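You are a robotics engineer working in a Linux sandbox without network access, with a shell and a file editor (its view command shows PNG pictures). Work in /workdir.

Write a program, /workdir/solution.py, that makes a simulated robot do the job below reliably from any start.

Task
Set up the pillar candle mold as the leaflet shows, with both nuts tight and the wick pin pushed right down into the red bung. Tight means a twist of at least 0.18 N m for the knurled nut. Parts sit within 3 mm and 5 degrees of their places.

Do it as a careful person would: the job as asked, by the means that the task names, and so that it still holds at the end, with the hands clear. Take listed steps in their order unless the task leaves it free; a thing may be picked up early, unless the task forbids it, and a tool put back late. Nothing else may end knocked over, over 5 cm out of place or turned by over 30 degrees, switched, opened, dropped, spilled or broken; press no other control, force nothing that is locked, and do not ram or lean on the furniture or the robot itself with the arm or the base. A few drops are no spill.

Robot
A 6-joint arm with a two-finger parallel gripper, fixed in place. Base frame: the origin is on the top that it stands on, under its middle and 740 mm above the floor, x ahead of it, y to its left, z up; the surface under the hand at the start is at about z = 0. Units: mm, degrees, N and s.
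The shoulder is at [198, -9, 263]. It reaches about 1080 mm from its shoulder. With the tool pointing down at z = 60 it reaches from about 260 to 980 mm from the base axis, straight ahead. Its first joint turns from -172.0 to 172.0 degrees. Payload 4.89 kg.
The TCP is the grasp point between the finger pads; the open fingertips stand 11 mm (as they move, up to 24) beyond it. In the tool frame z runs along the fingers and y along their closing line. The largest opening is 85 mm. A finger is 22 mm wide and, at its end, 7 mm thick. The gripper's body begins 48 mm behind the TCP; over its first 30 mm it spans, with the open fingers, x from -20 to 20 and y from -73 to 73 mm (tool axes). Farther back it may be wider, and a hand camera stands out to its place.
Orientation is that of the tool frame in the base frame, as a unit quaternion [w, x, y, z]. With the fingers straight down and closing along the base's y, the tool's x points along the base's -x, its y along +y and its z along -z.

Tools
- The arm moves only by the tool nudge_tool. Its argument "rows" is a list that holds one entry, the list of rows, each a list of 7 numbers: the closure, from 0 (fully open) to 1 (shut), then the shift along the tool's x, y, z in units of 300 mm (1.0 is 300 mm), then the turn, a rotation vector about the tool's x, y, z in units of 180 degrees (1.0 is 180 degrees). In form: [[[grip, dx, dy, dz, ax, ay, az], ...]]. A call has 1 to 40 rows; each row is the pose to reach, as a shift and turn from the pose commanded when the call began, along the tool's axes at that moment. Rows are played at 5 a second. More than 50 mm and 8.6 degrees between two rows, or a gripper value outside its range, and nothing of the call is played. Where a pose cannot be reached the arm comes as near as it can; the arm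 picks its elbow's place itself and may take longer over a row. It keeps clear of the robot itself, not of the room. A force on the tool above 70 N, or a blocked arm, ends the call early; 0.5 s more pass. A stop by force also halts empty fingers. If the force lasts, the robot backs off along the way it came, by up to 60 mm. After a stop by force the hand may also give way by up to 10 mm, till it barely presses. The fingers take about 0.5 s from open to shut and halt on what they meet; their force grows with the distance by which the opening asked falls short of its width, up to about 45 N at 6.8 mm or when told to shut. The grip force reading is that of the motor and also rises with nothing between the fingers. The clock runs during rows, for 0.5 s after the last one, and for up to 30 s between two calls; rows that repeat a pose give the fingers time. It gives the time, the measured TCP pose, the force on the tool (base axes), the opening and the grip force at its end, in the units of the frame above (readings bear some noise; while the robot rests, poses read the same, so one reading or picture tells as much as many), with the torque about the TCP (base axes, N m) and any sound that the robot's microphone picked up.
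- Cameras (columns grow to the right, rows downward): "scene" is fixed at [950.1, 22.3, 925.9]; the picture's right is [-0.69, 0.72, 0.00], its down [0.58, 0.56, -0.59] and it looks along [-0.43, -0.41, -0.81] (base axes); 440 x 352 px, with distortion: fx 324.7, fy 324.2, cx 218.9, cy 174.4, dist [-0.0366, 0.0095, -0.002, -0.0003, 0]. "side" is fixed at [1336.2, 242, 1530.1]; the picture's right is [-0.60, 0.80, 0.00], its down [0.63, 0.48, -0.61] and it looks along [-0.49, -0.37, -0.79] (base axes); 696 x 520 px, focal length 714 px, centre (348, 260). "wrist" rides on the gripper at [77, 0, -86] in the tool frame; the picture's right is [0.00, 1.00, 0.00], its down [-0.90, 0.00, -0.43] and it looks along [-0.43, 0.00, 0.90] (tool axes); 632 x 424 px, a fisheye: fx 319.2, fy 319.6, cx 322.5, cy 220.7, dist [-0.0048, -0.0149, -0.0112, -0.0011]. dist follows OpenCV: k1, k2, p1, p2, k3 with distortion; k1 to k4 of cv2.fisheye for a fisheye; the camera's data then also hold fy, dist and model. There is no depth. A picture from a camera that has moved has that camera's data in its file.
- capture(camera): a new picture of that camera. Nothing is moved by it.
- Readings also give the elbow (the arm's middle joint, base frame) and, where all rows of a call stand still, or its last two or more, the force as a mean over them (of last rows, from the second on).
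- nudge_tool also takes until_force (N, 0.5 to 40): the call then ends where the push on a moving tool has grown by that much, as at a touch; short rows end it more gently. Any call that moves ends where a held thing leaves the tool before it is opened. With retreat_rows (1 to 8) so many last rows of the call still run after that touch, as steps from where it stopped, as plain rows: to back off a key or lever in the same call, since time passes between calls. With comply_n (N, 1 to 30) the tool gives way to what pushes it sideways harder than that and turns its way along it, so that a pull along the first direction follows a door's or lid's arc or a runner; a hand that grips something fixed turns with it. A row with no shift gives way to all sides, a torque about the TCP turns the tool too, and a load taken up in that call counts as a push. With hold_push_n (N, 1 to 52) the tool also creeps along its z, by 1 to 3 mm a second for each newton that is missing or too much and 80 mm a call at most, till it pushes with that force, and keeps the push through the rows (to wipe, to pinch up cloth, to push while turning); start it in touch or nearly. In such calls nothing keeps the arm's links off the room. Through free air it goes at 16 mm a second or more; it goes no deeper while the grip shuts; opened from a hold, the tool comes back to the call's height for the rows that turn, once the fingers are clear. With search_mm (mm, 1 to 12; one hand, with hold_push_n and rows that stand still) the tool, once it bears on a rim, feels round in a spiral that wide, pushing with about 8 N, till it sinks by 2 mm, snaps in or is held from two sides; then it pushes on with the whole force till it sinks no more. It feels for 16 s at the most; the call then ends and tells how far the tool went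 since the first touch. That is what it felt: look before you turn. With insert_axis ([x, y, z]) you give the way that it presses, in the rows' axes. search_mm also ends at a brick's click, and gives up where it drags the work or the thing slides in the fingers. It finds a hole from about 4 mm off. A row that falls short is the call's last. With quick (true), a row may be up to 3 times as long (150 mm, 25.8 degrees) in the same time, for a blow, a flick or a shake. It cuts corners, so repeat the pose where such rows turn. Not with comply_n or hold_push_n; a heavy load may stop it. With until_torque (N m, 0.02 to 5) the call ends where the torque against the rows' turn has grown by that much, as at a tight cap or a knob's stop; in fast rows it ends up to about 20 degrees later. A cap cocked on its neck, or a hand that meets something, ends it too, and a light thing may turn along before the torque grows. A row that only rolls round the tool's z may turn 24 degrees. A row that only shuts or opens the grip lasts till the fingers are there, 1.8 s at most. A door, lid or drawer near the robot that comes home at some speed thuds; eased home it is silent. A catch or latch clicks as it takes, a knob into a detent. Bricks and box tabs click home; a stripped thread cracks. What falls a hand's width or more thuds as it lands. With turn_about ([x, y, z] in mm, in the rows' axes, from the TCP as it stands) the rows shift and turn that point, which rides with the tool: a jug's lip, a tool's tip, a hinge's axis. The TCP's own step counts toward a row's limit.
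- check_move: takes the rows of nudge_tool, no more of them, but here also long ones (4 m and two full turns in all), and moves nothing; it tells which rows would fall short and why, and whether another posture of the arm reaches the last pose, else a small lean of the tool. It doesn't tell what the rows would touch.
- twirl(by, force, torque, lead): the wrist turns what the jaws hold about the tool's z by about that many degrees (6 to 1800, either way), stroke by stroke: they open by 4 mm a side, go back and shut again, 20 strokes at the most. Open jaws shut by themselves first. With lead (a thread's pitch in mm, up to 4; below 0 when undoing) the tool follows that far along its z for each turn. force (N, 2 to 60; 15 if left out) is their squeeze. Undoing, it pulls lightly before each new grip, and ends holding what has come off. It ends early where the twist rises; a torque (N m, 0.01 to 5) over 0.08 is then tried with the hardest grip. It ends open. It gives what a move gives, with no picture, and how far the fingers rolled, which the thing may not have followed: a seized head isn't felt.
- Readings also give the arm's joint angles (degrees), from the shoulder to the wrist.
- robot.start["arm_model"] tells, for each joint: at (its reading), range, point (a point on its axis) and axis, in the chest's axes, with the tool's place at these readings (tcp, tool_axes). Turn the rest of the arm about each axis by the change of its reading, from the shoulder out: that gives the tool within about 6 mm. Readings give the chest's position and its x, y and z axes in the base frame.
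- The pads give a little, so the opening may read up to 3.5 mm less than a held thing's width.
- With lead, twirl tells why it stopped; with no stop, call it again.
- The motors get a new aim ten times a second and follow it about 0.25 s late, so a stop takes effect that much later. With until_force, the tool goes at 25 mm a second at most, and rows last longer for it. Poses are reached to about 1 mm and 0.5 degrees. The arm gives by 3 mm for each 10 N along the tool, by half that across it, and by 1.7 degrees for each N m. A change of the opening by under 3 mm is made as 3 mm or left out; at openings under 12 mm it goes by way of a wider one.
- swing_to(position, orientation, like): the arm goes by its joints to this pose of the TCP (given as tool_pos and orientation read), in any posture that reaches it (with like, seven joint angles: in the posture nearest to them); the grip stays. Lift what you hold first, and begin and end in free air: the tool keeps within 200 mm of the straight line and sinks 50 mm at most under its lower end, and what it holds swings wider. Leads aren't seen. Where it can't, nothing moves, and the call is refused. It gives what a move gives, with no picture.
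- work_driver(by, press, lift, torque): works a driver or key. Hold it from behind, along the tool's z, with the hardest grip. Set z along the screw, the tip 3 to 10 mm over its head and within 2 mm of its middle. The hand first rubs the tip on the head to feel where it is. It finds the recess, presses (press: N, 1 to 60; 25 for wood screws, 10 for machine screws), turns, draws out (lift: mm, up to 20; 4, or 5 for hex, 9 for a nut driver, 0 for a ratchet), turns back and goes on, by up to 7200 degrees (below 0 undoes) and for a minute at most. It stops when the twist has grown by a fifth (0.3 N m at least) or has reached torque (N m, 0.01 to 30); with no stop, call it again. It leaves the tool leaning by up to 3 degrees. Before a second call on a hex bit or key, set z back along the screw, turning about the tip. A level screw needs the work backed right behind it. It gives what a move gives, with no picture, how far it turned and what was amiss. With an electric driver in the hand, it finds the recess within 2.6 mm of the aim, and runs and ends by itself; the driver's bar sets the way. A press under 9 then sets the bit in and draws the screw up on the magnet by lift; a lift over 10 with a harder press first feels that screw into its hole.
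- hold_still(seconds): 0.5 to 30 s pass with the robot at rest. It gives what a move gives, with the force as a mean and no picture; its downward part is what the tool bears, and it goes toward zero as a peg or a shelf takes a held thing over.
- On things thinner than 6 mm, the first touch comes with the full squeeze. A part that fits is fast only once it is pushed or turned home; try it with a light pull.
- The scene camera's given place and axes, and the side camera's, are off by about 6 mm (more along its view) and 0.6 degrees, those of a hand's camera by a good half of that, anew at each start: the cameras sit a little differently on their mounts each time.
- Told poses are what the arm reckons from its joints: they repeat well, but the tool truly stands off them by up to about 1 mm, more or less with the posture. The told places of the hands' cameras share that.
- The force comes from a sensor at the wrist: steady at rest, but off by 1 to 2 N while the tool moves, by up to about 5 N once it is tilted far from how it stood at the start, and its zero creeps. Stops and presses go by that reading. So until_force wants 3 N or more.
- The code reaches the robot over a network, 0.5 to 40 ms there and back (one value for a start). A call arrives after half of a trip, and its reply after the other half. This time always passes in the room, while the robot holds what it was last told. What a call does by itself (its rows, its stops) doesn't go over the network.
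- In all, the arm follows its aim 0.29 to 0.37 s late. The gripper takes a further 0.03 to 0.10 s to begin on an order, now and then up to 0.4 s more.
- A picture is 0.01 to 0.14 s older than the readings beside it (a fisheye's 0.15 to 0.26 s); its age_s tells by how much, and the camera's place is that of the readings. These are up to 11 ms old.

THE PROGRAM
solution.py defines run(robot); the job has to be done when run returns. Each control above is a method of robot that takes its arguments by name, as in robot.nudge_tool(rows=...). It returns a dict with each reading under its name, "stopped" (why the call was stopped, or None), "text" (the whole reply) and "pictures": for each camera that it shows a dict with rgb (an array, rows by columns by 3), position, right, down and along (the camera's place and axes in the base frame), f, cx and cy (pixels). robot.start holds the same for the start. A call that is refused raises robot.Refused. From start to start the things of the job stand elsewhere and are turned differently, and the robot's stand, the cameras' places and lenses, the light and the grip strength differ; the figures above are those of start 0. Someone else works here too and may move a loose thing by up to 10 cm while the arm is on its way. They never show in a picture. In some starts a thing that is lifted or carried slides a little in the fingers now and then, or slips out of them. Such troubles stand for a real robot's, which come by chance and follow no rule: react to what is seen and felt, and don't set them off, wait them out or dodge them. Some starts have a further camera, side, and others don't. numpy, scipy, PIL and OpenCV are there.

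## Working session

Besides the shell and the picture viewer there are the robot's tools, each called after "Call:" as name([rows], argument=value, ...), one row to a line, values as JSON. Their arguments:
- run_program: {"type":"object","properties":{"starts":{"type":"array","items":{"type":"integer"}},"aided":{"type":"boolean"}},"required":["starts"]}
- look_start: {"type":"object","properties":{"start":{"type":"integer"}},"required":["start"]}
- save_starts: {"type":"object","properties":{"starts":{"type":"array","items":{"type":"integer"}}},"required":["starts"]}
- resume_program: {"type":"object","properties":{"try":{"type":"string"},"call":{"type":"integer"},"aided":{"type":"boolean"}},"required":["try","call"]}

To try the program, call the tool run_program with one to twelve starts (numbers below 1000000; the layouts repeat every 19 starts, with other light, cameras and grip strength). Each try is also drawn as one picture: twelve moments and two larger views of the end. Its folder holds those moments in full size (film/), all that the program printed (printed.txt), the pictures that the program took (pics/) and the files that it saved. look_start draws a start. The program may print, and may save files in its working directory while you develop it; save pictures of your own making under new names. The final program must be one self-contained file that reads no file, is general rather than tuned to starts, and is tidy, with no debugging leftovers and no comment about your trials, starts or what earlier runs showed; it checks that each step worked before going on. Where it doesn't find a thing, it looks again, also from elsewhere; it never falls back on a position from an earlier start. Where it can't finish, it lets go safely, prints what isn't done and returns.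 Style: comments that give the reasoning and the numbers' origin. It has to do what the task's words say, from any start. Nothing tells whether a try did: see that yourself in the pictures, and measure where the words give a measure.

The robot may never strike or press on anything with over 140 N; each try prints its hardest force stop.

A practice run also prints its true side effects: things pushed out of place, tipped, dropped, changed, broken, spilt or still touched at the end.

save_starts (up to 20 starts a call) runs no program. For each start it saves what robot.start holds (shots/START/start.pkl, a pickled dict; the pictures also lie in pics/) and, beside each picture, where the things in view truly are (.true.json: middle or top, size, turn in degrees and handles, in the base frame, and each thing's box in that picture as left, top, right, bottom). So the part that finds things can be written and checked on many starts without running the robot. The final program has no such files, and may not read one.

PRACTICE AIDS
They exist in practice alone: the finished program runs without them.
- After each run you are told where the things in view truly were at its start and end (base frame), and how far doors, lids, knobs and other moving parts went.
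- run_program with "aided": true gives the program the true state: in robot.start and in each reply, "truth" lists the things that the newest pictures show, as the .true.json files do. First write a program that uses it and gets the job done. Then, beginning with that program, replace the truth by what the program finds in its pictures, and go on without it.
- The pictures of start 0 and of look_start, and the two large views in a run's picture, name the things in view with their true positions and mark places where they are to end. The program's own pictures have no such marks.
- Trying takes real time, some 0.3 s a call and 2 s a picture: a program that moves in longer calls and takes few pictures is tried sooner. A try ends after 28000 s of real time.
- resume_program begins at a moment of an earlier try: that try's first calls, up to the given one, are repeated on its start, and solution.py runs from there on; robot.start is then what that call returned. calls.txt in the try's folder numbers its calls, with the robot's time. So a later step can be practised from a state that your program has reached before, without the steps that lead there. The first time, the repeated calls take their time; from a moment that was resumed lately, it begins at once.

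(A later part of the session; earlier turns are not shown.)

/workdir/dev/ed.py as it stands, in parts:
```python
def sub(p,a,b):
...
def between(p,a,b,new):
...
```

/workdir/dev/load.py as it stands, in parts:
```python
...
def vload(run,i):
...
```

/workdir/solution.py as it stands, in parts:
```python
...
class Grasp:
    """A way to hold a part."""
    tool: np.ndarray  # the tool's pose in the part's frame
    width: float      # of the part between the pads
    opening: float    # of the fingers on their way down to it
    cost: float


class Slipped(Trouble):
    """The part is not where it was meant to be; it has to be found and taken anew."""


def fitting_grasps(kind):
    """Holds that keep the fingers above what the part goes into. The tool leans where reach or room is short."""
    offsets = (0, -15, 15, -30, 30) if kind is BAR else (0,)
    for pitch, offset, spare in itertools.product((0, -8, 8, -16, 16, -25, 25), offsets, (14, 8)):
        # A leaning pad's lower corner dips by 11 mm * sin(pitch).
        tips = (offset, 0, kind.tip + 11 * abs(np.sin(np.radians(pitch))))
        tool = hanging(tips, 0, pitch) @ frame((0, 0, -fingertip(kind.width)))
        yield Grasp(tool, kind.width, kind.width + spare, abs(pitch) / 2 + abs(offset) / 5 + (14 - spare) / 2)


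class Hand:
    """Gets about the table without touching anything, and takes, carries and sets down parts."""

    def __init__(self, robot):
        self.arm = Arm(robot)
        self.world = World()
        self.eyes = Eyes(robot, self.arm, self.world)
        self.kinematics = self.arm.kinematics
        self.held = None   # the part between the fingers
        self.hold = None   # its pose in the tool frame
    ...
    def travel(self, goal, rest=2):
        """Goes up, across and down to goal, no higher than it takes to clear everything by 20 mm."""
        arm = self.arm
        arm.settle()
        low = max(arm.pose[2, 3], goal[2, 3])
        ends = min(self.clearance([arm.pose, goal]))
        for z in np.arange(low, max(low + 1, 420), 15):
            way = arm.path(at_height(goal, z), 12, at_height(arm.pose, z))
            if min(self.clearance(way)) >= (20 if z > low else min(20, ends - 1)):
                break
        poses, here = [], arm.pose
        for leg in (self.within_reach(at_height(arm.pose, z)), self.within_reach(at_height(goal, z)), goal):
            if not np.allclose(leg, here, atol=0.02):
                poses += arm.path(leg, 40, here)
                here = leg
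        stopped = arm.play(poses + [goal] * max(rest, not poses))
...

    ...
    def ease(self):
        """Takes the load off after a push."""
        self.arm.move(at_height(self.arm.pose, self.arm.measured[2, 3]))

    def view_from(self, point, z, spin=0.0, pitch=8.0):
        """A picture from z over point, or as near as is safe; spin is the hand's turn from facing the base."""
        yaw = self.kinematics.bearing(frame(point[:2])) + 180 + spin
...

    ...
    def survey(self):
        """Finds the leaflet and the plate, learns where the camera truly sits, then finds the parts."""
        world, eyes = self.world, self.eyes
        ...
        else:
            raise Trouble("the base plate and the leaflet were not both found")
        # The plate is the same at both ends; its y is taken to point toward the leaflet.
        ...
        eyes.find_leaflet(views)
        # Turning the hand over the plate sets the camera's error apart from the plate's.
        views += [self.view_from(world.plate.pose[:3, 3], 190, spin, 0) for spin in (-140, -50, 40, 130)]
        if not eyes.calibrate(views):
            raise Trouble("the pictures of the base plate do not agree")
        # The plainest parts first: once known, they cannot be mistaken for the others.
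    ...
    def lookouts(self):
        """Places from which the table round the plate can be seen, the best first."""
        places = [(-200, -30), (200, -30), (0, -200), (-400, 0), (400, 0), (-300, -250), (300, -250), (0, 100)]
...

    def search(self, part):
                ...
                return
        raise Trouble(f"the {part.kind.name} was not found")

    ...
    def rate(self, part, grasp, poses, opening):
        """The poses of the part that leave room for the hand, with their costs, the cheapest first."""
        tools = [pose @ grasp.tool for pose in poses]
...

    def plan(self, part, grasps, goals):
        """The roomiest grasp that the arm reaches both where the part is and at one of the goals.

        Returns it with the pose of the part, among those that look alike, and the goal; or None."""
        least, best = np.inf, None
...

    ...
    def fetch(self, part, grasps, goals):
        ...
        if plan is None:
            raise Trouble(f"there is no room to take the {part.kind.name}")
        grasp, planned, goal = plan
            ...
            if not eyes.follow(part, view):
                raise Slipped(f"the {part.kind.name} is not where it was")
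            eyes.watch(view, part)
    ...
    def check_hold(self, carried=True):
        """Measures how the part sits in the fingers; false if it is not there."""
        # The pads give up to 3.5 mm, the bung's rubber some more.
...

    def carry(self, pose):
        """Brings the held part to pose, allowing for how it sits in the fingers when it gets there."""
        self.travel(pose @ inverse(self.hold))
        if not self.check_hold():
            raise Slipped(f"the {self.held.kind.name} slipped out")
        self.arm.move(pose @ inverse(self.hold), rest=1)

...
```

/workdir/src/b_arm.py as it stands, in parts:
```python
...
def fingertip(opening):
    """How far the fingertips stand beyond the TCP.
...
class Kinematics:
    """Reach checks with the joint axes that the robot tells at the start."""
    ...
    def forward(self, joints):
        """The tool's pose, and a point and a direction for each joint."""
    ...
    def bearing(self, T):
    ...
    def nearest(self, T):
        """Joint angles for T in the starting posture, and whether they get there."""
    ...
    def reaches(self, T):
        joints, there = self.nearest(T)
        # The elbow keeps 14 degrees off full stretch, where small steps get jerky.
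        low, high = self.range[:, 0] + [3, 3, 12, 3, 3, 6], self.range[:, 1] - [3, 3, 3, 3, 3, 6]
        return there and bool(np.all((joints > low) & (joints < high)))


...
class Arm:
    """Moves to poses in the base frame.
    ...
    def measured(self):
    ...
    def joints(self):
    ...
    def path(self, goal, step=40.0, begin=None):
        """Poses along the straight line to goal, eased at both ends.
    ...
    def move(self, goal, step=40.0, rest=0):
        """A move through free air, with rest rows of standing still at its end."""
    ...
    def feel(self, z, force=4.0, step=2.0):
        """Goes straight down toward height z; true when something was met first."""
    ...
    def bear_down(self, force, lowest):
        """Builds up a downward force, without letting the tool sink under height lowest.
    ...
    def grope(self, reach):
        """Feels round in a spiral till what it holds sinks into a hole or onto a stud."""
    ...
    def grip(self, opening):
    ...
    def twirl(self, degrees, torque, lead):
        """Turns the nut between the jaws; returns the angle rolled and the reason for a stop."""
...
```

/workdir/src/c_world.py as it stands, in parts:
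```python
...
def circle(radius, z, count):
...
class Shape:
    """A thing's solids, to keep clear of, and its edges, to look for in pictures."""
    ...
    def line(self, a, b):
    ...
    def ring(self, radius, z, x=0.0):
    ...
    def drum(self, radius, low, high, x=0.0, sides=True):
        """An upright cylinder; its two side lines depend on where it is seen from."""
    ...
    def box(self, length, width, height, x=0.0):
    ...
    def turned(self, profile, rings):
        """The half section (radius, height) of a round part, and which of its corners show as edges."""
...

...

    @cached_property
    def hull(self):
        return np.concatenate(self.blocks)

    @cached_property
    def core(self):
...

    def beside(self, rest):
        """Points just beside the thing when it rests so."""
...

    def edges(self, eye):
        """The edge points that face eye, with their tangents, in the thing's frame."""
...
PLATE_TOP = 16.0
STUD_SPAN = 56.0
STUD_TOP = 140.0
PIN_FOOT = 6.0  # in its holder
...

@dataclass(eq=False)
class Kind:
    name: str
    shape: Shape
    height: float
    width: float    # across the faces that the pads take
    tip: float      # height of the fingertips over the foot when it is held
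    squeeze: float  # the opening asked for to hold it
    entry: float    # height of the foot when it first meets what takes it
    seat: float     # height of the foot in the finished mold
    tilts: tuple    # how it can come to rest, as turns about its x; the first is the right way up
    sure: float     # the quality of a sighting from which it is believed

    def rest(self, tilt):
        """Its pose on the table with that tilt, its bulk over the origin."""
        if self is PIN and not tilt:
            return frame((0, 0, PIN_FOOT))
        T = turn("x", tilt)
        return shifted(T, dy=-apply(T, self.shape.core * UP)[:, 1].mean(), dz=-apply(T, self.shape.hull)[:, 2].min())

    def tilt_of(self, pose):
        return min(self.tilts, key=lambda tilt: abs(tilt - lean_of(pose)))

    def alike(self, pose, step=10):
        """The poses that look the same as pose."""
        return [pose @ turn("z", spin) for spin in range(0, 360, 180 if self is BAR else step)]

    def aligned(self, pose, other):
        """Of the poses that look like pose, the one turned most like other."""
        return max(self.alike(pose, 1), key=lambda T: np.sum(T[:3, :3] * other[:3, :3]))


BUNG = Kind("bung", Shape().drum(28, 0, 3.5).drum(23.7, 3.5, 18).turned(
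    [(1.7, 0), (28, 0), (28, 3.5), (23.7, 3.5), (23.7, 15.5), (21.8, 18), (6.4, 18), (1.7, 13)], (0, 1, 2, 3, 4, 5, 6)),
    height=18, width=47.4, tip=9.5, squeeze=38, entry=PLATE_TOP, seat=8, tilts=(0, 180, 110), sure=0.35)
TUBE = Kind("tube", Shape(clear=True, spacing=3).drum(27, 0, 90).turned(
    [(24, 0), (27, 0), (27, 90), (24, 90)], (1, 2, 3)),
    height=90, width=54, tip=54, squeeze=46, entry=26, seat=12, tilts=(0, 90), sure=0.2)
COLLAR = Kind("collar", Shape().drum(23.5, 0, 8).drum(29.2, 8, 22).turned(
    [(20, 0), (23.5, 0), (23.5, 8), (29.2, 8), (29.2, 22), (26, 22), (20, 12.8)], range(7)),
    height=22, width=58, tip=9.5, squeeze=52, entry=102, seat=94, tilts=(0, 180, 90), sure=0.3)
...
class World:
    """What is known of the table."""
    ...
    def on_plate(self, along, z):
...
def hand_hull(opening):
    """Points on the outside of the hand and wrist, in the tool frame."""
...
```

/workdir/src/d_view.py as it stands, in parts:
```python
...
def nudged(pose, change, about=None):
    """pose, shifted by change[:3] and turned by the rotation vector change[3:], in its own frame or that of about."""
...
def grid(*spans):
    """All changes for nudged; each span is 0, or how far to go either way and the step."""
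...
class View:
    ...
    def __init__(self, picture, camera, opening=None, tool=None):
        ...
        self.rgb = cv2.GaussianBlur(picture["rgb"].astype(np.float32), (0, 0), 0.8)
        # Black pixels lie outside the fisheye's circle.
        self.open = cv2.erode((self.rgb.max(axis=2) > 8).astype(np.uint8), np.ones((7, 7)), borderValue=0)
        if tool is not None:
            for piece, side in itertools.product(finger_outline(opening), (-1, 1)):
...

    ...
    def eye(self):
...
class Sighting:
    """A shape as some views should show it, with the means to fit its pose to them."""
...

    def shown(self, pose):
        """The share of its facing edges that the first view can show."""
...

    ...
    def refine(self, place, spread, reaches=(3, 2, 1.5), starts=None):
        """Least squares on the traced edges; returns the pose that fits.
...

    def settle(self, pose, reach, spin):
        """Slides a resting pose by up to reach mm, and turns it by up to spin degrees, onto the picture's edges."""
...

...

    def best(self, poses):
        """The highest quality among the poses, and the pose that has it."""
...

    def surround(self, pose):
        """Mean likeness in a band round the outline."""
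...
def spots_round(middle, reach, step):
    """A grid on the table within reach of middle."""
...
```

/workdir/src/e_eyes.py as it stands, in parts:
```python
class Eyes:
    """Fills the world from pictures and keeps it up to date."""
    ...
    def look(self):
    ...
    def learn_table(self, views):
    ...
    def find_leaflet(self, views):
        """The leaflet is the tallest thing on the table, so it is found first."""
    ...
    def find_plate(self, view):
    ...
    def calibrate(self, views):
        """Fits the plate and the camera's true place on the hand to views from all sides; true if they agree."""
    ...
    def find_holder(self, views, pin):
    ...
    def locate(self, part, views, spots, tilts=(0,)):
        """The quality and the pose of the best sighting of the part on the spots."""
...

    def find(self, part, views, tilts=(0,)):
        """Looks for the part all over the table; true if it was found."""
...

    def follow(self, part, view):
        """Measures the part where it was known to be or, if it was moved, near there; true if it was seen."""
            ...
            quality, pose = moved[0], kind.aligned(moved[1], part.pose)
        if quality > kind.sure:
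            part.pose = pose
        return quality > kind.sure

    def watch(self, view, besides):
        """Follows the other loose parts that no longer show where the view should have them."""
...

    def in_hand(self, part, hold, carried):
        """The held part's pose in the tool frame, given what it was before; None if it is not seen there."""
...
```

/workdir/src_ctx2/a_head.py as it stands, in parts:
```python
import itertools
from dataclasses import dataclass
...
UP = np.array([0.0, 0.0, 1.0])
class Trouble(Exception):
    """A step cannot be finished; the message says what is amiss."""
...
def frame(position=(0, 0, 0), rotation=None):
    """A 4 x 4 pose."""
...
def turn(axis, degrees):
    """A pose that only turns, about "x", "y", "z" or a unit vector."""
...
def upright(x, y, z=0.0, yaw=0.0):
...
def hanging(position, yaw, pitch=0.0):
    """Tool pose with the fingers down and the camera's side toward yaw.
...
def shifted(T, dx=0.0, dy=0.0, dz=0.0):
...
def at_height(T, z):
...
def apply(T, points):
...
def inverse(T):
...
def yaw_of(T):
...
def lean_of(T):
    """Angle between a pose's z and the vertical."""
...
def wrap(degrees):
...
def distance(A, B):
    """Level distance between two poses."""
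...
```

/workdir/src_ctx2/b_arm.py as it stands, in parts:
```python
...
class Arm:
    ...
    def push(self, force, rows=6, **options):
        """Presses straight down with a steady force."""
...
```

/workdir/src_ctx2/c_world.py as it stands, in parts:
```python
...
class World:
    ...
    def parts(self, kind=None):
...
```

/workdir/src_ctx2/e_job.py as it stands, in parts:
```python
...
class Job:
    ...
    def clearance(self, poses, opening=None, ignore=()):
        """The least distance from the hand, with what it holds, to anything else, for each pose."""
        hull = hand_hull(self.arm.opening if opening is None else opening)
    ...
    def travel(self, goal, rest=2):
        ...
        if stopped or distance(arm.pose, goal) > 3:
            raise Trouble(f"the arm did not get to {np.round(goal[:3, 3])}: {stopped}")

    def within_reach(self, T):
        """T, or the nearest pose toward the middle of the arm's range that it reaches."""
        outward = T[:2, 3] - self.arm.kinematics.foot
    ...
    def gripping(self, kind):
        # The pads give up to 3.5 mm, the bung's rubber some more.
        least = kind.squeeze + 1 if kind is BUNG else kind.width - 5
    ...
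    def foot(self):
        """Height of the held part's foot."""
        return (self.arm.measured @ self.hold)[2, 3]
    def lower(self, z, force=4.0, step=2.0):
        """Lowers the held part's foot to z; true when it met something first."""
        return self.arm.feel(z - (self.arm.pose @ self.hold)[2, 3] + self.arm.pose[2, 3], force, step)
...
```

```bash
cd /workdir; sed -n 36,66p src/d_view.py; cat dev/spy.py dev/load.py dev/ed.py dev/summ.py dev/build.sh; cat tmp/m4.py tmp/ih.py; ls; ls runs 2>/dev/null | tail -40
```

```text
        if tool is not None:
            for piece, side in itertools.product(finger_outline(opening), (-1, 1)):
                self.paint(self.open, apply(tool, piece * [1, side, 1]), 0, 2)
            self.paint(self.open, apply(tool, np.r_[circle(38, -78, 24), circle(38, -90, 24)]), 0, 4)
        self.likeness = lru_cache(maxsize=None)(self.likeness)

    @property
    def pose(self):
        return self.told @ self.camera.mount

    @property
    def eye(self):
        return self.pose[:3, 3]

    def pixels(self, points):
        """Where points of the base frame appear: column and row."""
        x, y, z = np.ascontiguousarray(np.moveaxis(apply(inverse(self.pose), points), -1, 0), np.float32)
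        lens, k = self.picture, self.picture.get("dist")
        k = [0.0] * 5 if k is None else [float(value) for value in k]
        if lens.get("model") == "fisheye":
            r = np.sqrt(x * x + y * y) + 1e-9
            angle = np.arctan2(r, z)
            # Past 72 degrees, outside the picture, the polynomial would fold back.
            a2 = np.minimum(angle, 1.25) ** 2
            scale = angle * (1 + a2 * (k[0] + a2 * (k[1] + a2 * (k[2] + a2 * k[3])))) / r
            u, v = x * scale, y * scale
        else:
            x, y = (np.clip(c / np.maximum(z, 1e-3), -2, 2) for c in (x, y))
            r2 = x * x + y * y
            scale = 1 + r2 * (k[0] + r2 * (k[1] + r2 * k[4]))
            u = x * scale + 2 * k[2] * x * y + k[3] * (r2 + 2 * x * x)


# ======== development only: logging and saved views
import pickle, time, traceback
NAMES={'silicone bung':BUNG,'clear mold tube':TUBE,'pouring collar':COLLAR,'clamp bar':BAR,'knurled nut':NUT,'wick pin':PIN}
SPY=dict(n=0,truth=[],tag='',hand=None,q=[])
np.set_printoptions(precision=1,suppress=True,linewidth=250)
def log(*a):
    h=SPY['hand']; t=h.arm.reading.get('t',0) if h else 0
    print(f'{t:4.0f}',*[f'{x:.2f}' if isinstance(x,(float,np.floating)) else x for x in a],file=open('log.txt','a'))
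def terr(kind,pose,R=None):
    if pose is None: return ''
    c=apply(pose,(0,0,kind.height/2)); ts=[t for t in SPY['truth'] if NAMES.get(t['name']) is kind]
    if not ts: return ''
    t=min(ts,key=lambda t:np.linalg.norm(c-t['centre'])); e=c-t['centre']
    return f"err{e if R is None else R.T@e} tilt{t['tilt']}/{lean_of(pose):.0f}"
def spy(cls,name,after=None,before=None):
    f=getattr(cls,name)
    def g(self,*a,**k):
        if before: before(self,*a,**k)
        try: r=f(self,*a,**k)
        except Trouble as e:
            if not getattr(e,'told',0): e.told=1; log('RAISE',name,type(e).__name__,e,SPY['hand'].arm.reading.get('stopped'),SPY['hand'].arm.reading.get('heard'),SPY['hand'].arm.measured[:3,3])
            raise
        if after: after(self,r,*a,**k)
        return r
    setattr(cls,name,g)
def _look(self):
    o=self.robot.capture(camera='wrist'); SPY['truth']=o.get('truth',[]); h=SPY['hand']
    c=dict(o['pictures']['wrist']); c['png']=cv2.imencode('.png',c.pop('rgb'))[1]
    tag='/'.join(f.name for f in traceback.extract_stack()[:-1] if f.name not in('g','run','<module>','<listcomp>') and 'solution' in f.filename)
    pickle.dump(dict(tag=tag,pic=c,arm={k:v for k,v in self.arm.reading.items() if k not in('pictures','truth')},truth=SPY['truth'],mount=self.wrist.mount,table=self.wrist.table,outline=self.outline,
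        poses=[t.pose for t in self.world.things],fitted=[t.fitted for t in self.world.things],held=h.held and self.world.parts.index(h.held),hold=h.hold,part=SPY.get('part')),open(f"v{SPY['n']:03d}.pkl",'wb')); SPY['n']+=1; SPY['q']=[]
    return View(o['pictures']['wrist'],self.wrist,self.arm.width,self.arm.measured)
Eyes.look=_look
def qs():
    q,SPY['q']=SPY['q'],[]; return f"v{SPY['n']-1} q="+','.join(f'{x:.2f}' for x in q)
spy(Sighting,'best',lambda s,r,*a:SPY['q'].append(r[0]))
spy(Hand,'__init__',lambda s,r,*a:SPY.update(hand=s))
spy(Eyes,'find_leaflet',lambda s,r,*a:log('leaflet',qs()))
spy(Eyes,'find_plate',lambda s,r,*a:log('plate',qs()))
spy(Eyes,'calibrate',lambda s,r,v:log('calib',r,float(Sighting(PLATE,v).support(s.world.plate.pose)),s.wrist.mount[:3,3],rotvec(s.wrist.mount),s.world.plate.pose[:2,3],yaw_of(s.world.plate.pose)))
spy(Eyes,'find',lambda s,r,p,*a,**k:log('find',p.kind.name,r,qs(),p.pose is not None and (p.pose[:3,3],round(lean_of(p.pose)))))
spy(Eyes,'follow',lambda s,r,p,*a:log('follow',p.kind.name,r,qs(),'moved %.1f'%distance(p.pose,SPY['was']),terr(p.kind,p.pose)),lambda s,p,*a:SPY.update(was=p.pose,q=[]))
def _ih(s,r,p,hold,carried):
    T=s.arm.measured
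    if r is None: return log('in_hand',p.kind.name,'NONE',qs())
    log('in_hand',p.kind.name,qs(),'w',s.arm.width,'d',r[:3,3]-hold[:3,3],rotvec(r@inverse(hold))[1].round(1),terr(p.kind,T@r,T[:3,:3]))
spy(Eyes,'in_hand',_ih)
spy(Hand,'plan',lambda s,r,p,*a:log('plan',p.kind.name,r and (round(r[0].cost,1),r[0].opening,'lean',round(180-lean_of(r[1]@r[0].tool)),round(180-lean_of(r[2]@r[0].tool))),'%.1fs'%(time.process_time()-SPY['t'])),lambda s,p,*a:SPY.update(t=time.process_time(),part=s.world.parts.index(p)))
spy(Hand,'lower',lambda s,r,*a:log('lower',s.held.kind.name,r,'foot',s.foot,s.arm.reading['stopped'][:80] if r and 'as was asked' not in s.arm.reading['stopped'] else ''))
spy(Arm,'bear_down',lambda s,r,f,low:log('bear',f,'from',SPY['z']-low-5,'to',s.measured[2,3]-low-5,s.force,(s.reading['stopped'] or '')[:70],s.reading.get('heard') or ''),lambda s,*a:SPY.update(z=s.measured[2,3]))
spy(Arm,'grope',lambda s,r,*a:log('grope foot',SPY['hand'].foot,(s.reading['stopped'] or '')[:70]))
spy(Arm,'twirl',lambda s,r,*a:log('twirl',r[0],r[1],s.reading.get('heard') or ''))
def _press(s,r,p,goal,*a):
    s.eyes.look(); log('press',p.kind.name,'over',r,f"v{SPY['n']-1}",terr(p.kind,goal))
spy(Hand,'press',_press)
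for _n in ('travel','fetch','carry','search','survey'): spy(Hand,_n)
for _n in ('confirm','fit','tighten'): spy(Job,_n)
spy(Job,'run',lambda s,r:log('DONE'))
import sys,pickle,time; sys.path.insert(0,'/workdir/dev')
import geo; from mont import mont; from data import *
for _f in [f[4:-3] for f in sorted(glob.glob('src/[a-z]_*.py'))]: exec(compile(open(f'/workdir/src/{_f}.py').read(),_f,'exec'))
np.set_printoptions(precision=2,suppress=True,linewidth=220)
NAMES={'silicone bung':BUNG,'clear mold tube':TUBE,'pouring collar':COLLAR,'clamp bar':BAR,'knurled nut':NUT,'wick pin':PIN}
def tpose(t): return upright(*t['centre'][:2],t['centre'][2]-t['size'][2]/2,t['yaw'])
def wview(pic,arm,cam): return View(pic,cam,arm['grip_width'],measured_pose(arm))
def overlay(view,items,size=400,half=None,world=None,centre=None,gamma=.75):
    shape,pose=items[0]; u=view.pixels(apply(pose,shape.hull)); c=(u.max(0)+u.min(0))/2 if centre is None else np.array(centre,float)
    half=half or (u.max(0)-u.min(0)).max()/2+12; s=size/2/half; o=c-half
    rgb=view.picture['rgb'].copy(); rgb[view.open==0]=rgb[view.open==0]//2+np.array([30,0,30],np.uint8)
    im=cv2.warpAffine(rgb,np.array([[s,0,-o[0]*s],[0,s,-o[1]*s]]),(size,size),flags=cv2.INTER_CUBIC)[:,:,::-1]
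    im=(255*(im/255.)**gamma).astype(np.uint8).copy()
    for shape,pose in items:
        P,T=Sighting(shape,[view],world).edges(view,pose)
        for q in (view.pixels(apply(pose,P))-o)*s: cv2.circle(im,(int(q[0]*16),int(q[1]*16)),12,(0,255,0),-1,cv2.LINE_AA,4)
    return im
def vv(v):
    cam=Camera(); cam.mount=v['mount']; cam.table=v['table']; return wview(v['pic'],v['arm'],cam)
def vload(run,i):
    v=pickle.load(open(f'runs/{run}/v{i:03d}.pkl','rb')); v['pic']['rgb']=cv2.imdecode(v['pic'].pop('png'),1); return v
def vworld(v):
    W=World()
    for t,p,f in zip(W.things,v['poses'],v['fitted']): t.pose,t.fitted=p,f
    return W
def sub(p,a,b):
    p='/workdir/'+p; s=open(p).read(); assert a in s,(p,a); open(p,'w').write(s.replace(a,b))
def between(p,a,b,new):
    p='/workdir/'+p; s=open(p).read(); i=s.index(a); j=s.index(b,i) if b else len(s); open(p,'w').write(s[:i]+new+s[j:])
C,V,E,J,A,S='src/c_world.py','src/d_view.py','src/e_eyes.py','src/f_job.py','src/b_arm.py','dev/spy.py'
import glob,re,sys,os
import numpy as np
def vec(s): return np.array([float(x) for x in s.split()])
for run in sorted(sum((glob.glob('runs/'+p) for p in sys.argv[1:]),[]),key=lambda f:(f.split('_')[0],int(f.split('start')[1]))):
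    if not os.path.exists(run+'/log.txt'): continue
    L=open(run+'/log.txt').read().splitlines(); out=[]
    for l in L:
        w=l.split(); k=w[1] if len(w)>1 else ''; bad=False
        e=re.search(r'err\[(.*?)\] tilt(\d+)/(\d+)',l)
        if k=='RAISE' or k=='grope' or k.startswith('!'): bad=True
        if k in('leaflet','plate'): bad=float(l.split('q=')[1].split(',')[-1] or 0)<.35
        if k=='calib': bad=w[2]!='True' or float(w[3])<.68
        if k=='find': bad=w[3]!='True' or int(w[4][1:])>8 or float(re.search(r'q=([\d.,]+)',l).group(1).split(',')[-1])<{'tube':.3}.get(w[2],.42)
        if k=='follow': bad=(w[3]!='True') or float(re.search(r'moved ([\d.]+)',l).group(1))>4 or (e and np.abs(vec(e.group(1))).max()>2.5)
        if k=='in_hand':
            d=re.search(r'd \[(.*?)\] (\S+)',l); bad=not d or np.abs(vec(d.group(1))).max()>2 or abs(float(d.group(2)))>1 or (e and (np.abs(vec(e.group(1))).max()>2.6 or int(e.group(2))>3))
        if k=='press': bad=abs(float(w[4]))>1.2
        if k=='bear': bad='stopped' in l
        if k=='lower': bad='stopped' in l or (w[2]=='pin' and float(w[5])>21)
        if k=='plan': bad=w[3]=='None' or float(w[3][1:-1])>9
        if bad: out.append(re.sub(r'\s+',' ',l.replace('array','').replace('None','-'))[:135].strip())
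    print(run[5:],'DONE' if L and 'DONE' in L[-1] else 'FAILED',L[-1].split()[0] if L else '')
    for o in out[:int(os.environ.get('N',7))]: print('    ',o)
#!/bin/sh
# build.sh [extra dev files...]
cd /workdir && cat src/[a-z]_*.py "$@" > solution.py && python3 -m pyflakes solution.py 2>/dev/null | head; python3 -c "import ast;ast.parse(open('/workdir/solution.py').read())"
exec(open('dev/load.py').read())
ims=[]
for a in sys.argv[1:]:
    run,i=a.split(':'); v=vload(run,int(i)); im=v['pic']['rgb'][:,:,::-1].copy(); ims.append(im)
    T=measured_pose(v['arm']); print(a,v['tag'],T[:3,3],[(t['name'].split()[-1],t['centre'],t['tilt']) for t in v['truth'] if t['name'] in NAMES and np.hypot(*(t['centre']-T[:3,3])[:2])<75])
mont(ims,3,'tmp/a.png')
exec(open('dev/load.py').read())
# in-hand fits on saved views: as they were, and with made-up slides
class FakeArm: pass
def eyes_for(v):
    e=Eyes.__new__(Eyes); e.arm=FakeArm(); e.arm.measured=measured_pose(v['arm']); e.arm.width=v['arm']['grip_width']; w=vv(v); e.look=lambda:w; e.world=vworld(v); e.outline=v['outline']; return e
if __name__=='__main__' and len(sys.argv)>1:
  res={}
  for run in sorted(sum((glob.glob('runs/'+p) for p in sys.argv[1:]),[])):
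    hold=None
    for v in views(run[5:]):
        if v['tag'].endswith('in_hand'):
            e=eyes_for(v); part=e.world.parts[v['held']]
            if 'fetch' in v['tag']: hold=e.in_hand(part,v['hold'],False); n=0; continue
            n+=1
            if hold is None or n!=1: continue
            pads=frame((0,0,fingertip(e.arm.width)-5)); row=[]
            for ch in ((0,0,0,0,0,0),(0,0,-3,0,0,0),(2,0,-6,0,0,0),(0,0,0,0,8,0),(0,0,-2,0,-15,0)):
                h=e.in_hand(part,nudged(hold,ch,pads),True)
                row.append((np.nan,)*3 if h is None else (*(h[:3,3]-hold[:3,3])[[0,2]],rotvec(h@inverse(hold))[1]))
            res.setdefault(part.kind.name,[]).append(row)
  for k,r in res.items():
    r=np.abs(np.array(r)); print(k,len(r),'median',*np.round(np.median(r,0),1),'max',*np.round(r.max(0),1))
dev
pics
runs
shots
solution.py
src
src_ctx2
start0
tmp
010_start300
010_start320
010_start340
010_start360
011_start0
012_start1
012_start10
012_start11
012_start12
012_start2
012_start3
012_start4
012_start5
012_start6
012_start7
012_start8
012_start9
013_start0
014_start0
015_start0
016_start0
016_start2
017_start2
018_start0
019_start0
019_start2
019_start4
019_start9
020_start400
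020_start401
020_start402
020_start403
020_start404
020_start405
020_start406
020_start407
020_start408
020_start409
020_start410
020_start411
```

View /workdir/start0/pics/000_side.png

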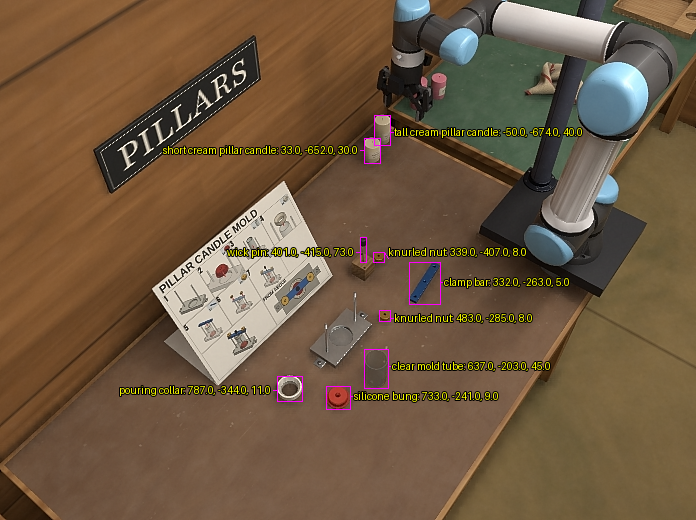

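```bash
cd /workdir; grep -h "RAISE" runs/020*/log.txt | cut -c1-220; python3 - <<'E'
exec(open('dev/load.py').read())
s=pickle.load(open('shots/0/start.pkl','rb'))
m=s['arm_model']
for k in m: print(k,m[k])
K=Kinematics(s); print(K.points, K.axes, K.tool, sep='\n')
E
cat dev/data.py | head -20; ls runs/020_start400 | head -8; grep -n -i -B1 -A1 "left the\|leaves\|slip" runs/020_start4{00,04,11}/calls.txt | cut -c1-250 | head -20
```

```text
 101 RAISE travel Slipped the tube was lost on the way stopped in row 8: the held thing left the tool; the commanded pose is now the measured one thud [ 633.4 -435.6  228.9]
 264 RAISE travel Slipped the nut was lost on the way stopped in row 10: the held thing left the tool; the commanded pose is now the measured one thud [ 389.5 -265.   182.6]
 322 RAISE confirm Slipped the nut stands -4 mm off its seat None None [ 656.2 -333.2  187.7]
 436 RAISE search Trouble the nut was not found None None [ 599.7 -433.4  260.1]
 233 RAISE travel Slipped the nut was lost on the way stopped in row 8: the held thing left the tool; the commanded pose is now the measured one thud [ 274.3 -368.3  183.3]
  92 RAISE fetch Slipped the tube is not where it was None None [ 514.2 -216.9  184.6]
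 239 RAISE fetch Slipped the nut is not where it was None None [ 278.9 -354.    60.3]
 262 RAISE fetch Slipped the nut is not where it was None None [ 279.  -354.4   60.3]
 285 RAISE fetch Slipped the nut is not where it was None None [ 279.4 -354.1   60.2]
 308 RAISE fetch Slipped the nut is not where it was None None [ 279.4 -354.3   60.5]
 325 RAISE fit Trouble the nut could not be fitted None None [ 279.1 -354.1  259.5]
  49 RAISE fetch Slipped the bung is not where it was None None [ 740.5 -335.2   58.6]
 129 RAISE carry Slipped the tube slipped out None None [ 500.5 -334.   229.2]
 184 RAISE fetch Slipped the tube is not where it was None None [ 503.5 -356.   184.1]
 241 RAISE fetch Slipped the tube is not where it was None None [ 504.3 -357.8  184.6]
 298 RAISE fetch Slipped the tube is not where it was None None [ 504.3 -356.5  184.5]
 355 RAISE fetch Slipped the tube is not where it was None None [ 504.2 -356.8  184.6]
 408 RAISE fit Trouble the tube could not be fitted None None [ 500.4 -134.6  260.3]
  54 RAISE travel Slipped the bung was lost on the way stopped in row 5: the held thing left the tool; the commanded pose is now the measured one None [ 796.8 -178.3  156.4]
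at [-93.7, -2.7, 0.0, 103.93, 101.25, 90.0, -93.69]
range [[-170.0, 170.0], [-95.0, 112.0], [0.0, 0.0], [2.0, 164.0], [-66.0, 273.0], [-170.0, 170.0], [-175.0, 175.0]]
point [[60.0, 0.0, 0.0], [197.7, -8.9, 0.0], [197.7, -8.9, 0.0], [68.3, 19.5, 424.6], [43.5, -364.2, 348.3], [170.2, -372.4, 348.3], [163.7, -472.2, 248.3]]
axis [[0.0, 0.0, 1.0], [0.9979, -0.0646, 0.0], [0.0, 0.0, 0.0], [0.9979, -0.0646, 0.0], [-0.9979, 0.0646, 0.0], [0.0646, 0.9979, -0.0004], [0.0, -0.0004, -1.0]]
slides [False, False, False, False, False, False, False]
tcp [163.7, -472.2, 106.2]
tool_axes [[-1.0, 0.0002, 0.0], [0.0002, 1.0, -0.0004], [0.0, -0.0004, -1.0]]
[[  60.     0.1  262.9]
 [ 197.7   -8.8  262.9]
 [  68.3   19.6  687.5]
 [  43.5 -364.1  611.2]
 [ 170.2 -372.3  611.2]
 [ 163.7 -472.1  511.2]]
[[ 0.    0.    1.  ]
 [ 1.   -0.06  0.  ]
 [ 1.   -0.06  0.  ]
 [-1.    0.06  0.  ]
 [ 0.06  1.   -0.  ]
 [ 0.   -0.   -1.  ]]
[[  -1.     0.     0.   163.5]
 [   0.     1.     0.  -472. ]
 [   0.     0.    -1.   369.1]
 [   0.     0.     0.     1. ]]
import glob,pickle,re
def logs():
    fs=glob.glob('runs/009_start*/log.pkl')+glob.glob('runs/010_start*/log.pkl')
    fs.sort(key=lambda f:int(re.search(r'start(\d+)',f).group(1)))
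    for f in fs: yield int(re.search(r'start(\d+)',f).group(1)),pickle.load(open(f,'rb'))
import cv2
def views(run):
    for f in sorted(glob.glob(f'runs/{run}/v*.pkl')):
        v=pickle.load(open(f,'rb')); v['pic']['rgb']=cv2.imdecode(v['pic'].pop('png'),1); v['file']=f; yield v
calls.txt
film
film.png
log.txt
pics
printed.txt
solution.py
v000.pkl
```

```bash
cd /workdir; grep -h "twirl" runs/020_start40[12]/log.txt | cut -c1-260; grep -h "lower" runs/020*/log.txt runs/019*/log.txt | awk '{a[$3]=a[$3]" "substr($4,1,1)$6} END{for(k in a)print k,a[k]}'; grep -h "bear" runs/020*/log.txt | cut -c1-70 | head -12; python3 - <<'E'
import json,glob,numpy as np,collections
d=collections.defaultdict(list)
for s in range(19):
    ts={}
    for f in glob.glob(f'shots/{s}/pics/*.true.json'):
        j=json.load(open(f)); j=j if isinstance(j,list) else j.get('things',j)
        for t in j: ts[(t['name'],round(t.get('centre',t.get('top'))[0]/5))]=t
    p=[t for k,t in ts.items() if 'plate' in k[0]][0]
    for k,t in ts.items(): d[k[0]].append(int(np.hypot(*(np.array(t.get('centre',t.get('top')))-p['centre'])[:2])))
for k,v in d.items(): print(k,min(v),max(v),len(v))
print(p)
E
```

```text
 300 twirl 1070.00 None 
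 360 twirl 880.00 None 
 458 twirl 1070.00 None 
 519 twirl 900.00 None 
 554 twirl 243.00 the twist at the wrist rose to the torque asked for 
 576 twirl 116.00 the twist at the wrist rose to the torque asked for 
 597 twirl 35.00 the twist at the wrist rose to the torque asked for 
 615 twirl 15.00 the twist at the wrist rose to the torque asked for 
 312 twirl 1060.00 None 
 374 twirl 890.00 None 
 475 twirl 1070.00 None 
 536 twirl 900.00 None 
 571 twirl 242.00 the twist at the wrist rose to the torque asked for 
 596 twirl 140.00 the twist at the wrist rose to the torque asked for 
 615 twirl 1.00 the twist at the wrist rose to the torque asked for 
 632 twirl 1.00 the twist at the wrist rose to the torque asked for 
bung  F8.85 T12.25 T11.85 T11.45 F9.55 F8.65 T8.55 T10.05 F8.35 F8.65 T12.25 F9.75 T11.45 F10.05 T12.35 F8.46
nut  T137.48 T132.27 T132.27 T131.77 T132.17 T132.07 T131.51 T132.17 T132.17 T132.13 T131.96 T131.87 T140.06 T132.27 T132.07 T132.07 T131.56 T132.27 T132.07 T131.67 T131.70 T132.11 T132.47 T132.29 T132.07 T132.17 T132.17
pin  F15.97 F18.16 T22.86 F17.96 F15.57 F17.37 F14.46 F15.36 F15.96 F14.36 F14.07 T19.66 F17.76
tube  T21.47 F15.00 T20.20 T18.09 T19.99 F14.39 T18.69 T17.09 T21.29 F14.89 T20.79 T16.90 T18.59 F15.69 T17.69
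bar  T140.58 T118.47 F116.38 F115.79 F115.69 T118.44 T116.18 T119.39 T117.99 F116.08 F116.19 F116.58 F116.69 T115.99 F116.33 F115.69
collar  F94.76 F93.96 F94.86 F94.66 F93.56 F94.86 F94.77 F94.36 F95.16 F94.77 F94.76 F95.26 F94.46 F95.06 F94.86
  84 bear 51.00 from 0.15 to -3.25 [-2.7  4.  49.8]  
 170 bear 51.00 from 15.69 to -0.81 [-2.6  1.9 49.9]  
 212 bear 12 from 0.12 to -0.08 [-0.6  0.2 11.5]  
 242 grope foot 118.47 stopped in row 10: it sank and bears again, or 
 314 grope foot 119.62 stopped in row 10: it sank and bears again, or 
  85 bear 51.00 from 3.85 to -2.85 [-1.3  1.  50.2]  
 129 bear 51.00 from 1.99 to -1.71 [-1.6  1.4 50.2]  
 172 bear 12 from 0.22 to 0.02 [-3.1  2.  13.4]  
 666 bear 51.00 from 2.45 to -0.35 [-3.   3.7 50.6]  
  88 bear 51.00 from 3.45 to -3.55 [-4.2  2.6 51.4]  
 142 bear 51.00 from 12.09 to -1.81 [-1.7  2.6 52.4]  
 182 bear 12 from -0.08 to -0.28 [-2.1  1.7 12.6]  Traceback (most recent call last):
  File "<stdin>", line 8, in <module>
IndexError: list index out of range
```

```bash
cd /workdir; python3 - <<'E'
import json,glob,numpy as np,collections
f=glob.glob('shots/0/**/*.true.json',recursive=True); print(f)
j=json.load(open(f[0])); print(str(j)[:700])
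E
cat runs/020_start401/printed.txt | tail -5 | cut -c1-600; ls runs/020_start401 | grep -v '^v'
```

```text
['shots/0/pics/000_wrist.true.json', 'shots/0/pics/000_side.true.json', 'shots/0/pics/000_scene.true.json']
{'time_s': 0.0, 'things': [{'name': 'silicone bung', 'centre': [733.0, -241.0, 9.0], 'size': [56.0, 56.0, 18.0], 'yaw': 62.0, 'tilt': 0, 'foot_top_z': [0.0, 18.0], 'box': [405, 372, 429, 392]}, {'name': 'clear mold tube', 'centre': [637.0, -203.0, 45.0], 'size': [54.0, 54.0, 90.0], 'yaw': 74.0, 'tilt': 0, 'foot_top_z': [0.0, 90.0], 'box': [425, 349, 459, 393]}, {'name': 'pouring collar', 'centre': [787.0, -344.0, 11.0], 'size': [58.0, 58.0, 22.0], 'yaw': -18.0, 'tilt': 0, 'foot_top_z': [0.0, 22.0], 'box': [362, 389, 387, 408]}, {'name': 'clamp bar', 'centre': [332.0, -263.0, 5.0], 'size': [138.0, 22.0, 10.0], 'yaw': -173.0, 'tilt': 0, 'foot_top_z': [0.0, 10.0], 'box': [436, 198, 455, 272]}, 
calls.txt
film
film.png
log.txt
pics
printed.txt
solution.py
```

```bash
cd /workdir; python3 - <<'E'
exec(open('dev/load.py').read())
import json,collections
d=collections.defaultdict(list)
plates={}
for run in glob.glob('runs/020*')+glob.glob('runs/019*')+glob.glob('runs/012*'):
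    s=int(run.split('start')[1])%19
    fs=sorted(glob.glob(run+'/v*.pkl'))
    if len(fs)>8:
        v=pickle.load(open(fs[8],'rb'))
        if v.get('poses'): plates[s]=v['poses'][1]
print(sorted(plates))
for s,P in plates.items():
    ts={}
    for f in glob.glob(f'shots/{s}/pics/*.true.json'):
        for t in json.load(open(f))['things']: ts[(t['name'],round(t.get('centre',t.get('top'))[0]/5))]=t
    for k,t in ts.items(): d[k[0]].append(int(np.hypot(*(np.array(t.get('centre',t.get('top')))-P[:3,3])[:2])))
for k,v in d.items(): print(k,min(v),max(v),len(v))
print([tuple(P[:2,3].round()) for P in plates.values()])
v=vload('020_start400',30); print(v['truth'][:3])
E
```

```text
[0, 1, 2, 3, 4, 5, 6, 7, 8, 9, 10, 11, 12]
silicone bung 123 250 13
clear mold tube 78 308 13
pouring collar 75 334 13
clamp bar 125 276 13
wick pin 213 215 13
knurled nut 107 369 26
short cream pillar candle 648 650 4
leaflet 241 297 6
tall cream pillar candle 732 732 1
[(np.float64(501.0), np.float64(-334.0)), (np.float64(599.0), np.float64(-335.0)), (np.float64(600.0), np.float64(-333.0)), (np.float64(600.0), np.float64(-335.0)), (np.float64(590.0), np.float64(-258.0)), (np.float64(285.0), np.float64(-550.0)), (np.float64(600.0), np.float64(-333.0)), (np.float64(551.0), np.float64(-285.0)), (np.float64(600.0), np.float64(-234.0)), (np.float64(519.0), np.float64(-328.0)), (np.float64(400.0), np.float64(-334.0)), (np.float64(501.0), np.float64(-234.0)), (np.float64(599.0), np.float64(-334.0))]
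[{'name': 'silicone bung', 'centre': [600.0, -334.0, 17.0], 'size': [56.0, 56.0, 18.0], 'yaw': -105.0, 'tilt': 0, 'foot_top_z': [8.0, 26.0]}, {'name': 'clear mold tube', 'centre': [600.0, -334.0, 57.0], 'size': [54.0, 54.0, 90.0], 'yaw': 7.0, 'tilt': 0, 'foot_top_z': [12.0, 102.0]}, {'name': 'pouring collar', 'centre': [600.0, -334.0, 105.0], 'size': [58.0, 58.0, 22.0], 'yaw': -177.0, 'tilt': 0, 'foot_top_z': [94.0, 116.0]}]
```

```bash
cd /workdir; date; cp -r src src_ctx3; python3 - <<'E'
exec(open('dev/ed.py').read())
# ---- arm
sub(A,'''        # The elbow keeps 14 degrees off full stretch, where small steps get jerky.
        low, high = self.range[:, 0] + [3, 3, 12, 3, 3, 6], self.range[:, 1] - [3, 3, 3, 3, 3, 6]
        return there and bool(np.all((joints > low) & (joints < high)))
''','''        # Small steps get jerky within 14 degrees of a stretched elbow and 20 of a stretched wrist.
        low, high = self.range[:, 0] + [3, 3, 12, 3, 3, 6], self.range[:, 1] - [3, 3, 3, 3, 3, 6]
        return there and bool(np.all((joints > low) & (joints < high))) and 20 < abs(joints[4]) < 160

    def forearm(self, T):
        """Points along the middle of the links from the elbow to the back of the wrist, at T."""
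        corners = self.forward(self.nearest(T)[0])[1][2:]
        corners[-1] = T[:3, 3] + T[:3, 2] * ((corners[-2] - T[:3, 3]) @ T[:3, 2])
        return np.linspace(corners[:-1], corners[1:], 8).reshape(-1, 3)
''')
# ---- world
sub(C,'''    def beside(self, rest):''','''    @cached_property
    def bulk(self):
        return self.core.mean(axis=0)

    def beside(self, rest):''')
between(C,'@dataclass(eq=False)\nclass Kind','@dataclass(eq=False)\nclass Thing','''@dataclass(eq=False)
class Kind:
    name: str
    shape: Shape
    height: float
    width: float  # across the faces that the pads take
    tip: float    # height of the fingertips over the foot when it is held
    bite: float   # by how much the opening asked for falls short of that width
    entry: float  # height of the foot when it first meets what takes it
    leave: float  # height of the foot down to which the fingers can take it
    seat: float   # height of the foot in the finished mold
    tilts: tuple  # how it can come to rest, as turns about its x; the first is the right way up
    sure: float   # the quality of a sighting from which it is believed

    def rest(self, tilt):
        """Its pose on the table with that tilt, its bulk over the origin."""
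        if self is PIN and not tilt:
            return frame((0, 0, PIN_FOOT))
        T = turn("x", tilt)
        return shifted(T, dy=-apply(T, self.shape.bulk * UP)[1], dz=-apply(T, self.shape.hull)[:, 2].min())

    def tilt_of(self, pose):
        return min(self.tilts, key=lambda tilt: abs(tilt - lean_of(pose)))

    def tidied(self, pose):
        """A freely fitted pose made plain: x level, and at rest on the table if it is that within the fit's error."""
        if self in (TUBE, BAR) and lean_of(pose) > 90:  # these are the same either way up
            pose = pose @ frame((0, 0, self.height)) @ turn("x", 180)
        if self is not BAR:
            pose = pose @ turn("z", np.degrees(np.arctan2(-pose[2, 0], pose[2, 1])))
        middle = apply(pose, self.shape.bulk)
        for tilt in self.tilts:
            resting = upright(*middle[:2], 0, yaw_of(pose)) @ self.rest(tilt)
            if np.abs(apply(resting, self.shape.hull) - apply(pose, self.shape.hull)).max() < 3:
                return resting
        return pose

    @property
    def rightings(self):
        """The tilts at which it may be let go, each with its height over the table; the best first."""
        hull = self.shape.hull
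        # It falls onto its foot as long as its bulk is over that; 19 degrees are kept in hand.
        steep = np.degrees(np.arctan2(hull[hull[:, 2] == 0, 1].max(), self.shape.bulk[2])) - 19
        return [(0, 0), (0, 3), (steep, 3), (90, 3) if 90 in self.tilts else (steep, 20)]

    def alike(self, pose, step=10):
        """The poses that look the same as pose."""
        return [pose @ turn("z", spin) for spin in range(0, 360, 180 if self is BAR else step)]

    def aligned(self, pose, other):
        """Of the poses that look like pose, the one turned most like other."""
        return max(self.alike(pose, 1), key=lambda T: np.sum(T[:3, :3] * other[:3, :3]))


# Rigid parts are held with the fingers told to shut; the rubber and the thin plastic ones get less.
BUNG = Kind("bung", Shape().drum(28, 0, 3.5).drum(23.7, 3.5, 18).turned(
    [(1.7, 0), (28, 0), (28, 3.5), (23.7, 3.5), (23.7, 15.5), (21.8, 18), (6.4, 18), (1.7, 13)], range(7)),
    height=18, width=47.4, tip=6, bite=9.4, entry=PLATE_TOP, leave=11.5, seat=8, tilts=(0, 180), sure=0.35)
TUBE = Kind("tube", Shape(clear=True, spacing=3).drum(27, 0, 90).turned(
    [(24, 0), (27, 0), (27, 90), (24, 90)], (1, 2, 3)),
    height=90, width=54, tip=54, bite=8, entry=26, leave=12, seat=12, tilts=(0, 90), sure=0.2)
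COLLAR = Kind("collar", Shape().drum(23.5, 0, 8).drum(29.2, 8, 22).turned(
    [(20, 0), (23.5, 0), (23.5, 8), (29.2, 8), (29.2, 22), (26, 22), (20, 12.8)], range(7)),
    height=22, width=58, tip=9.5, bite=6, entry=102, leave=94, seat=94, tilts=(0, 180, 90), sure=0.3)
BAR = Kind("bar", Shape().box(138, 22, 10).ring(4, 10, -STUD_SPAN).ring(4, 10, STUD_SPAN).ring(4.3, 10),
           height=10, width=22, tip=2.5, bite=85, entry=STUD_TOP, leave=116, seat=116, tilts=(0, 90), sure=0.35)
NUT = Kind("nut", Shape(spacing=1.5).drum(8.2, 0, 6).drum(14, 6, 16).turned(
    [(4.2, 0), (8.2, 0), (8.2, 6), (14, 6), (14, 16), (3.2, 16), (3.2, 1)], range(6)),
    height=16, width=28, tip=4.5, bite=85, entry=STUD_TOP, leave=129, seat=126, tilts=(0, 180, 90, 46), sure=0.27)
PIN = Kind("pin", Shape(spacing=1.5).drum(1.5, 0, 38, sides=False).drum(1.5, 38, 113).drum(8, 113, 135).turned(
    [(0, 0), (1.5, 0), (1.5, 113), (7.4, 113.6), (8, 115), (8, 133), (7.4, 134.4), (0, 135)], (3, 6)),
    height=135, width=16, tip=110, bite=85, entry=126, leave=18.5, seat=13, tilts=(0, 86.7), sure=0.38)


''')
# ---- views
sub(V,'''        # Black pixels lie outside the fisheye's circle.
        self.open = cv2.erode((self.rgb.max(axis=2) > 8).astype(np.uint8), np.ones((7, 7)), borderValue=0)
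''','''        # Black that reaches a corner lies outside the fisheye's circle.
        black, _ = ndimage.label(self.rgb.max(axis=2) <= 8)
        inside = (black == 0) | ~np.isin(black, black[[0, 0, -1, -1], [0, -1, 0, -1]])
        self.open = cv2.erode(inside.astype(np.uint8), np.ones((7, 7)), borderValue=0)
''')
sub(V,'''    def shown(self, pose):''','''    def evidence(self, pose):
        """Unlike the mean support, this grows with each edge that is explained; 0.35 is what chance may give."""
        return (self.support(pose) - 0.35) * sum(len(self.edges(view, pose)[0]) for view in self.views)

    def shown(self, pose):''')
sub(V,'''    @cached_property
    def telling(self):''','''    def fit(self, pose, spans, about, reaches=(3, 2, 1.5)):
        """Searches over the spans, as for grid, then refines in the same directions."""
        pose, free = self.search(pose, grid(*spans), about), np.eye(6)[[bool(span) for span in spans]]
        return self.refine(lambda x: nudged(pose, x @ free, about), [span[0] for span in spans if span], reaches)

    @cached_property
    def telling(self):''')
between(V,'    def settle(self, pose, reach, spin):','    def best(self, poses):','''    def silhouettes(self, near, keep):
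        """A few distinct poses, turned any way, in which the shape fills its colour near that point.

        Random poses are bred: the best eighth of them is copied with ever smaller changes."""
        chance, count = np.random.default_rng(0), 2400
        turns, places = Rotation.random(count, chance), chance.normal(near, 12, (count, 3))
        core = self.shape.core - self.shape.bulk
        for spread in np.geomspace(6, 0.6, 8):
            places = places + chance.normal(0, spread, (count, 3))
            turns = Rotation.from_rotvec(chance.normal(0, 2.5 * spread, (count, 3)), degrees=True) * turns
            offsets = core @ turns.as_matrix().transpose(0, 2, 1) + (places - near)[:, None]
            order = np.argsort(-self.fill(near[None], offsets)[0])[:count // 8].repeat(8)
            turns, places = turns[order], places[order]
        poses = []
        for place, matrix in zip(places[::8], turns.as_matrix()[::8]):
            if len(poses) < keep and all(abs(matrix[:, 2] @ pose[:3, 2]) < 0.97 for pose in poses):
                poses.append(frame(place, matrix) @ frame(-self.shape.bulk))
        return poses

    def settle(self, pose, reach, spin):
        """Slides a resting pose by up to reach mm, and turns it by up to spin degrees, onto the picture's edges."""
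        slide, twist = (reach, reach / 6), spin and (spin, spin / 4)
        return self.fit(pose, (slide, slide, 0, 0, 0, twist), frame(apply(pose, self.shape.bulk)))

    def free(self, pose):
        """Fits a pose in all its freedoms, from a start that is off by up to some 4 mm and 12 degrees."""
        middle = frame(self.shape.bulk)
        for reaches in ((8, 6, 4), (3, 2, 1.5)):
            pose = self.refine(lambda x: nudged(pose, x, pose @ middle), [4, 4, 4, 10, 10, 10], reaches)
            if reaches[0] > 3:  # a long thing's far end is only caught by a search
                pose = self.search(pose, grid(0, 0, 0, (12, 1), (12, 1), 0), pose @ middle)
        return pose

    def quality(self, pose):
        """From 0 to 1: its edges have to be there, and its colour has to stand out from what is round it.

        A lamp's glare can spoil the colour; very clear edges make up for that."""
        fill, support = self.fill(np.zeros((1, 3)), apply(pose, self.shape.core)[None])[0, 0], max(self.support(pose), 0)
        return support * max(fill - 0.5 * self.surround(pose), support - 0.35, 0)

''')
# ---- eyes
between(E,'    def find(self, part, views, tilts','    def follow(','''    def find(self, part, views):
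        """Looks for the part, the right way up, all over the table; true if it was found."""
        quality, pose = self.locate(part, views, self.spots(self.world.plate.pose[:3, 3], 700, 5, 10))
        if quality > part.kind.sure:
            part.pose = pose
        return quality > part.kind.sure

    def hideouts(self):
        """The spots where a part may have fallen: the table, and the plate with all that stands on it."""
        middle = self.world.plate.pose[:3, 3]
        layers = [spots_round(middle, 90, 5) + z * UP for z in np.arange(PLATE_TOP, STUD_TOP + 10, 14)]
        return np.concatenate([self.spots(middle, 700, 5, -20), *layers])

    def examine(self, part, views, rough):
        """Fits the part, however it lies, to close views from several sides; true if it is there."""
        kind, near = part.kind, apply(rough, part.shape.bulk)
        sighting, middle = Sighting(kind.shape, views, self.world, [part]), frame(part.shape.bulk)
        starts = sighting.silhouettes(near, 4) + [rough]
        # Its outline hardly tells which way round it is.
        starts += [nudged(pose, (0, 0, 0, 180, 0, 0), pose @ middle) for pose in starts]
        pose = max((sighting.free(pose) for pose in starts), key=sighting.evidence)
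        if sighting.quality(pose) > kind.sure:
            part.pose = kind.tidied(pose)
        return part.pose is not None

''')
sub(E,'''        if quality > kind.sure:
            part.pose = pose
        return quality > kind.sure

    def watch''','''        seen = quality > kind.sure * (0.6 if distance(pose, part.pose) < 8 else 1)  # less proof where it is expected
        if seen:
            part.pose = pose
        return seen

    def watch''')
between(E,'    def in_hand(',None,'''    def in_hand(self, part, hold, width, carried):
        """The held part's pose in the tool frame, given what it was before; None if it is not seen there."""
        view, tool = self.look(), self.arm.measured
        sighting = Sighting(part.shape, [view])
        pads = upright(*apply(tool, (0, 0, fingertip(self.arm.width) - 5)), yaw_of(tool))
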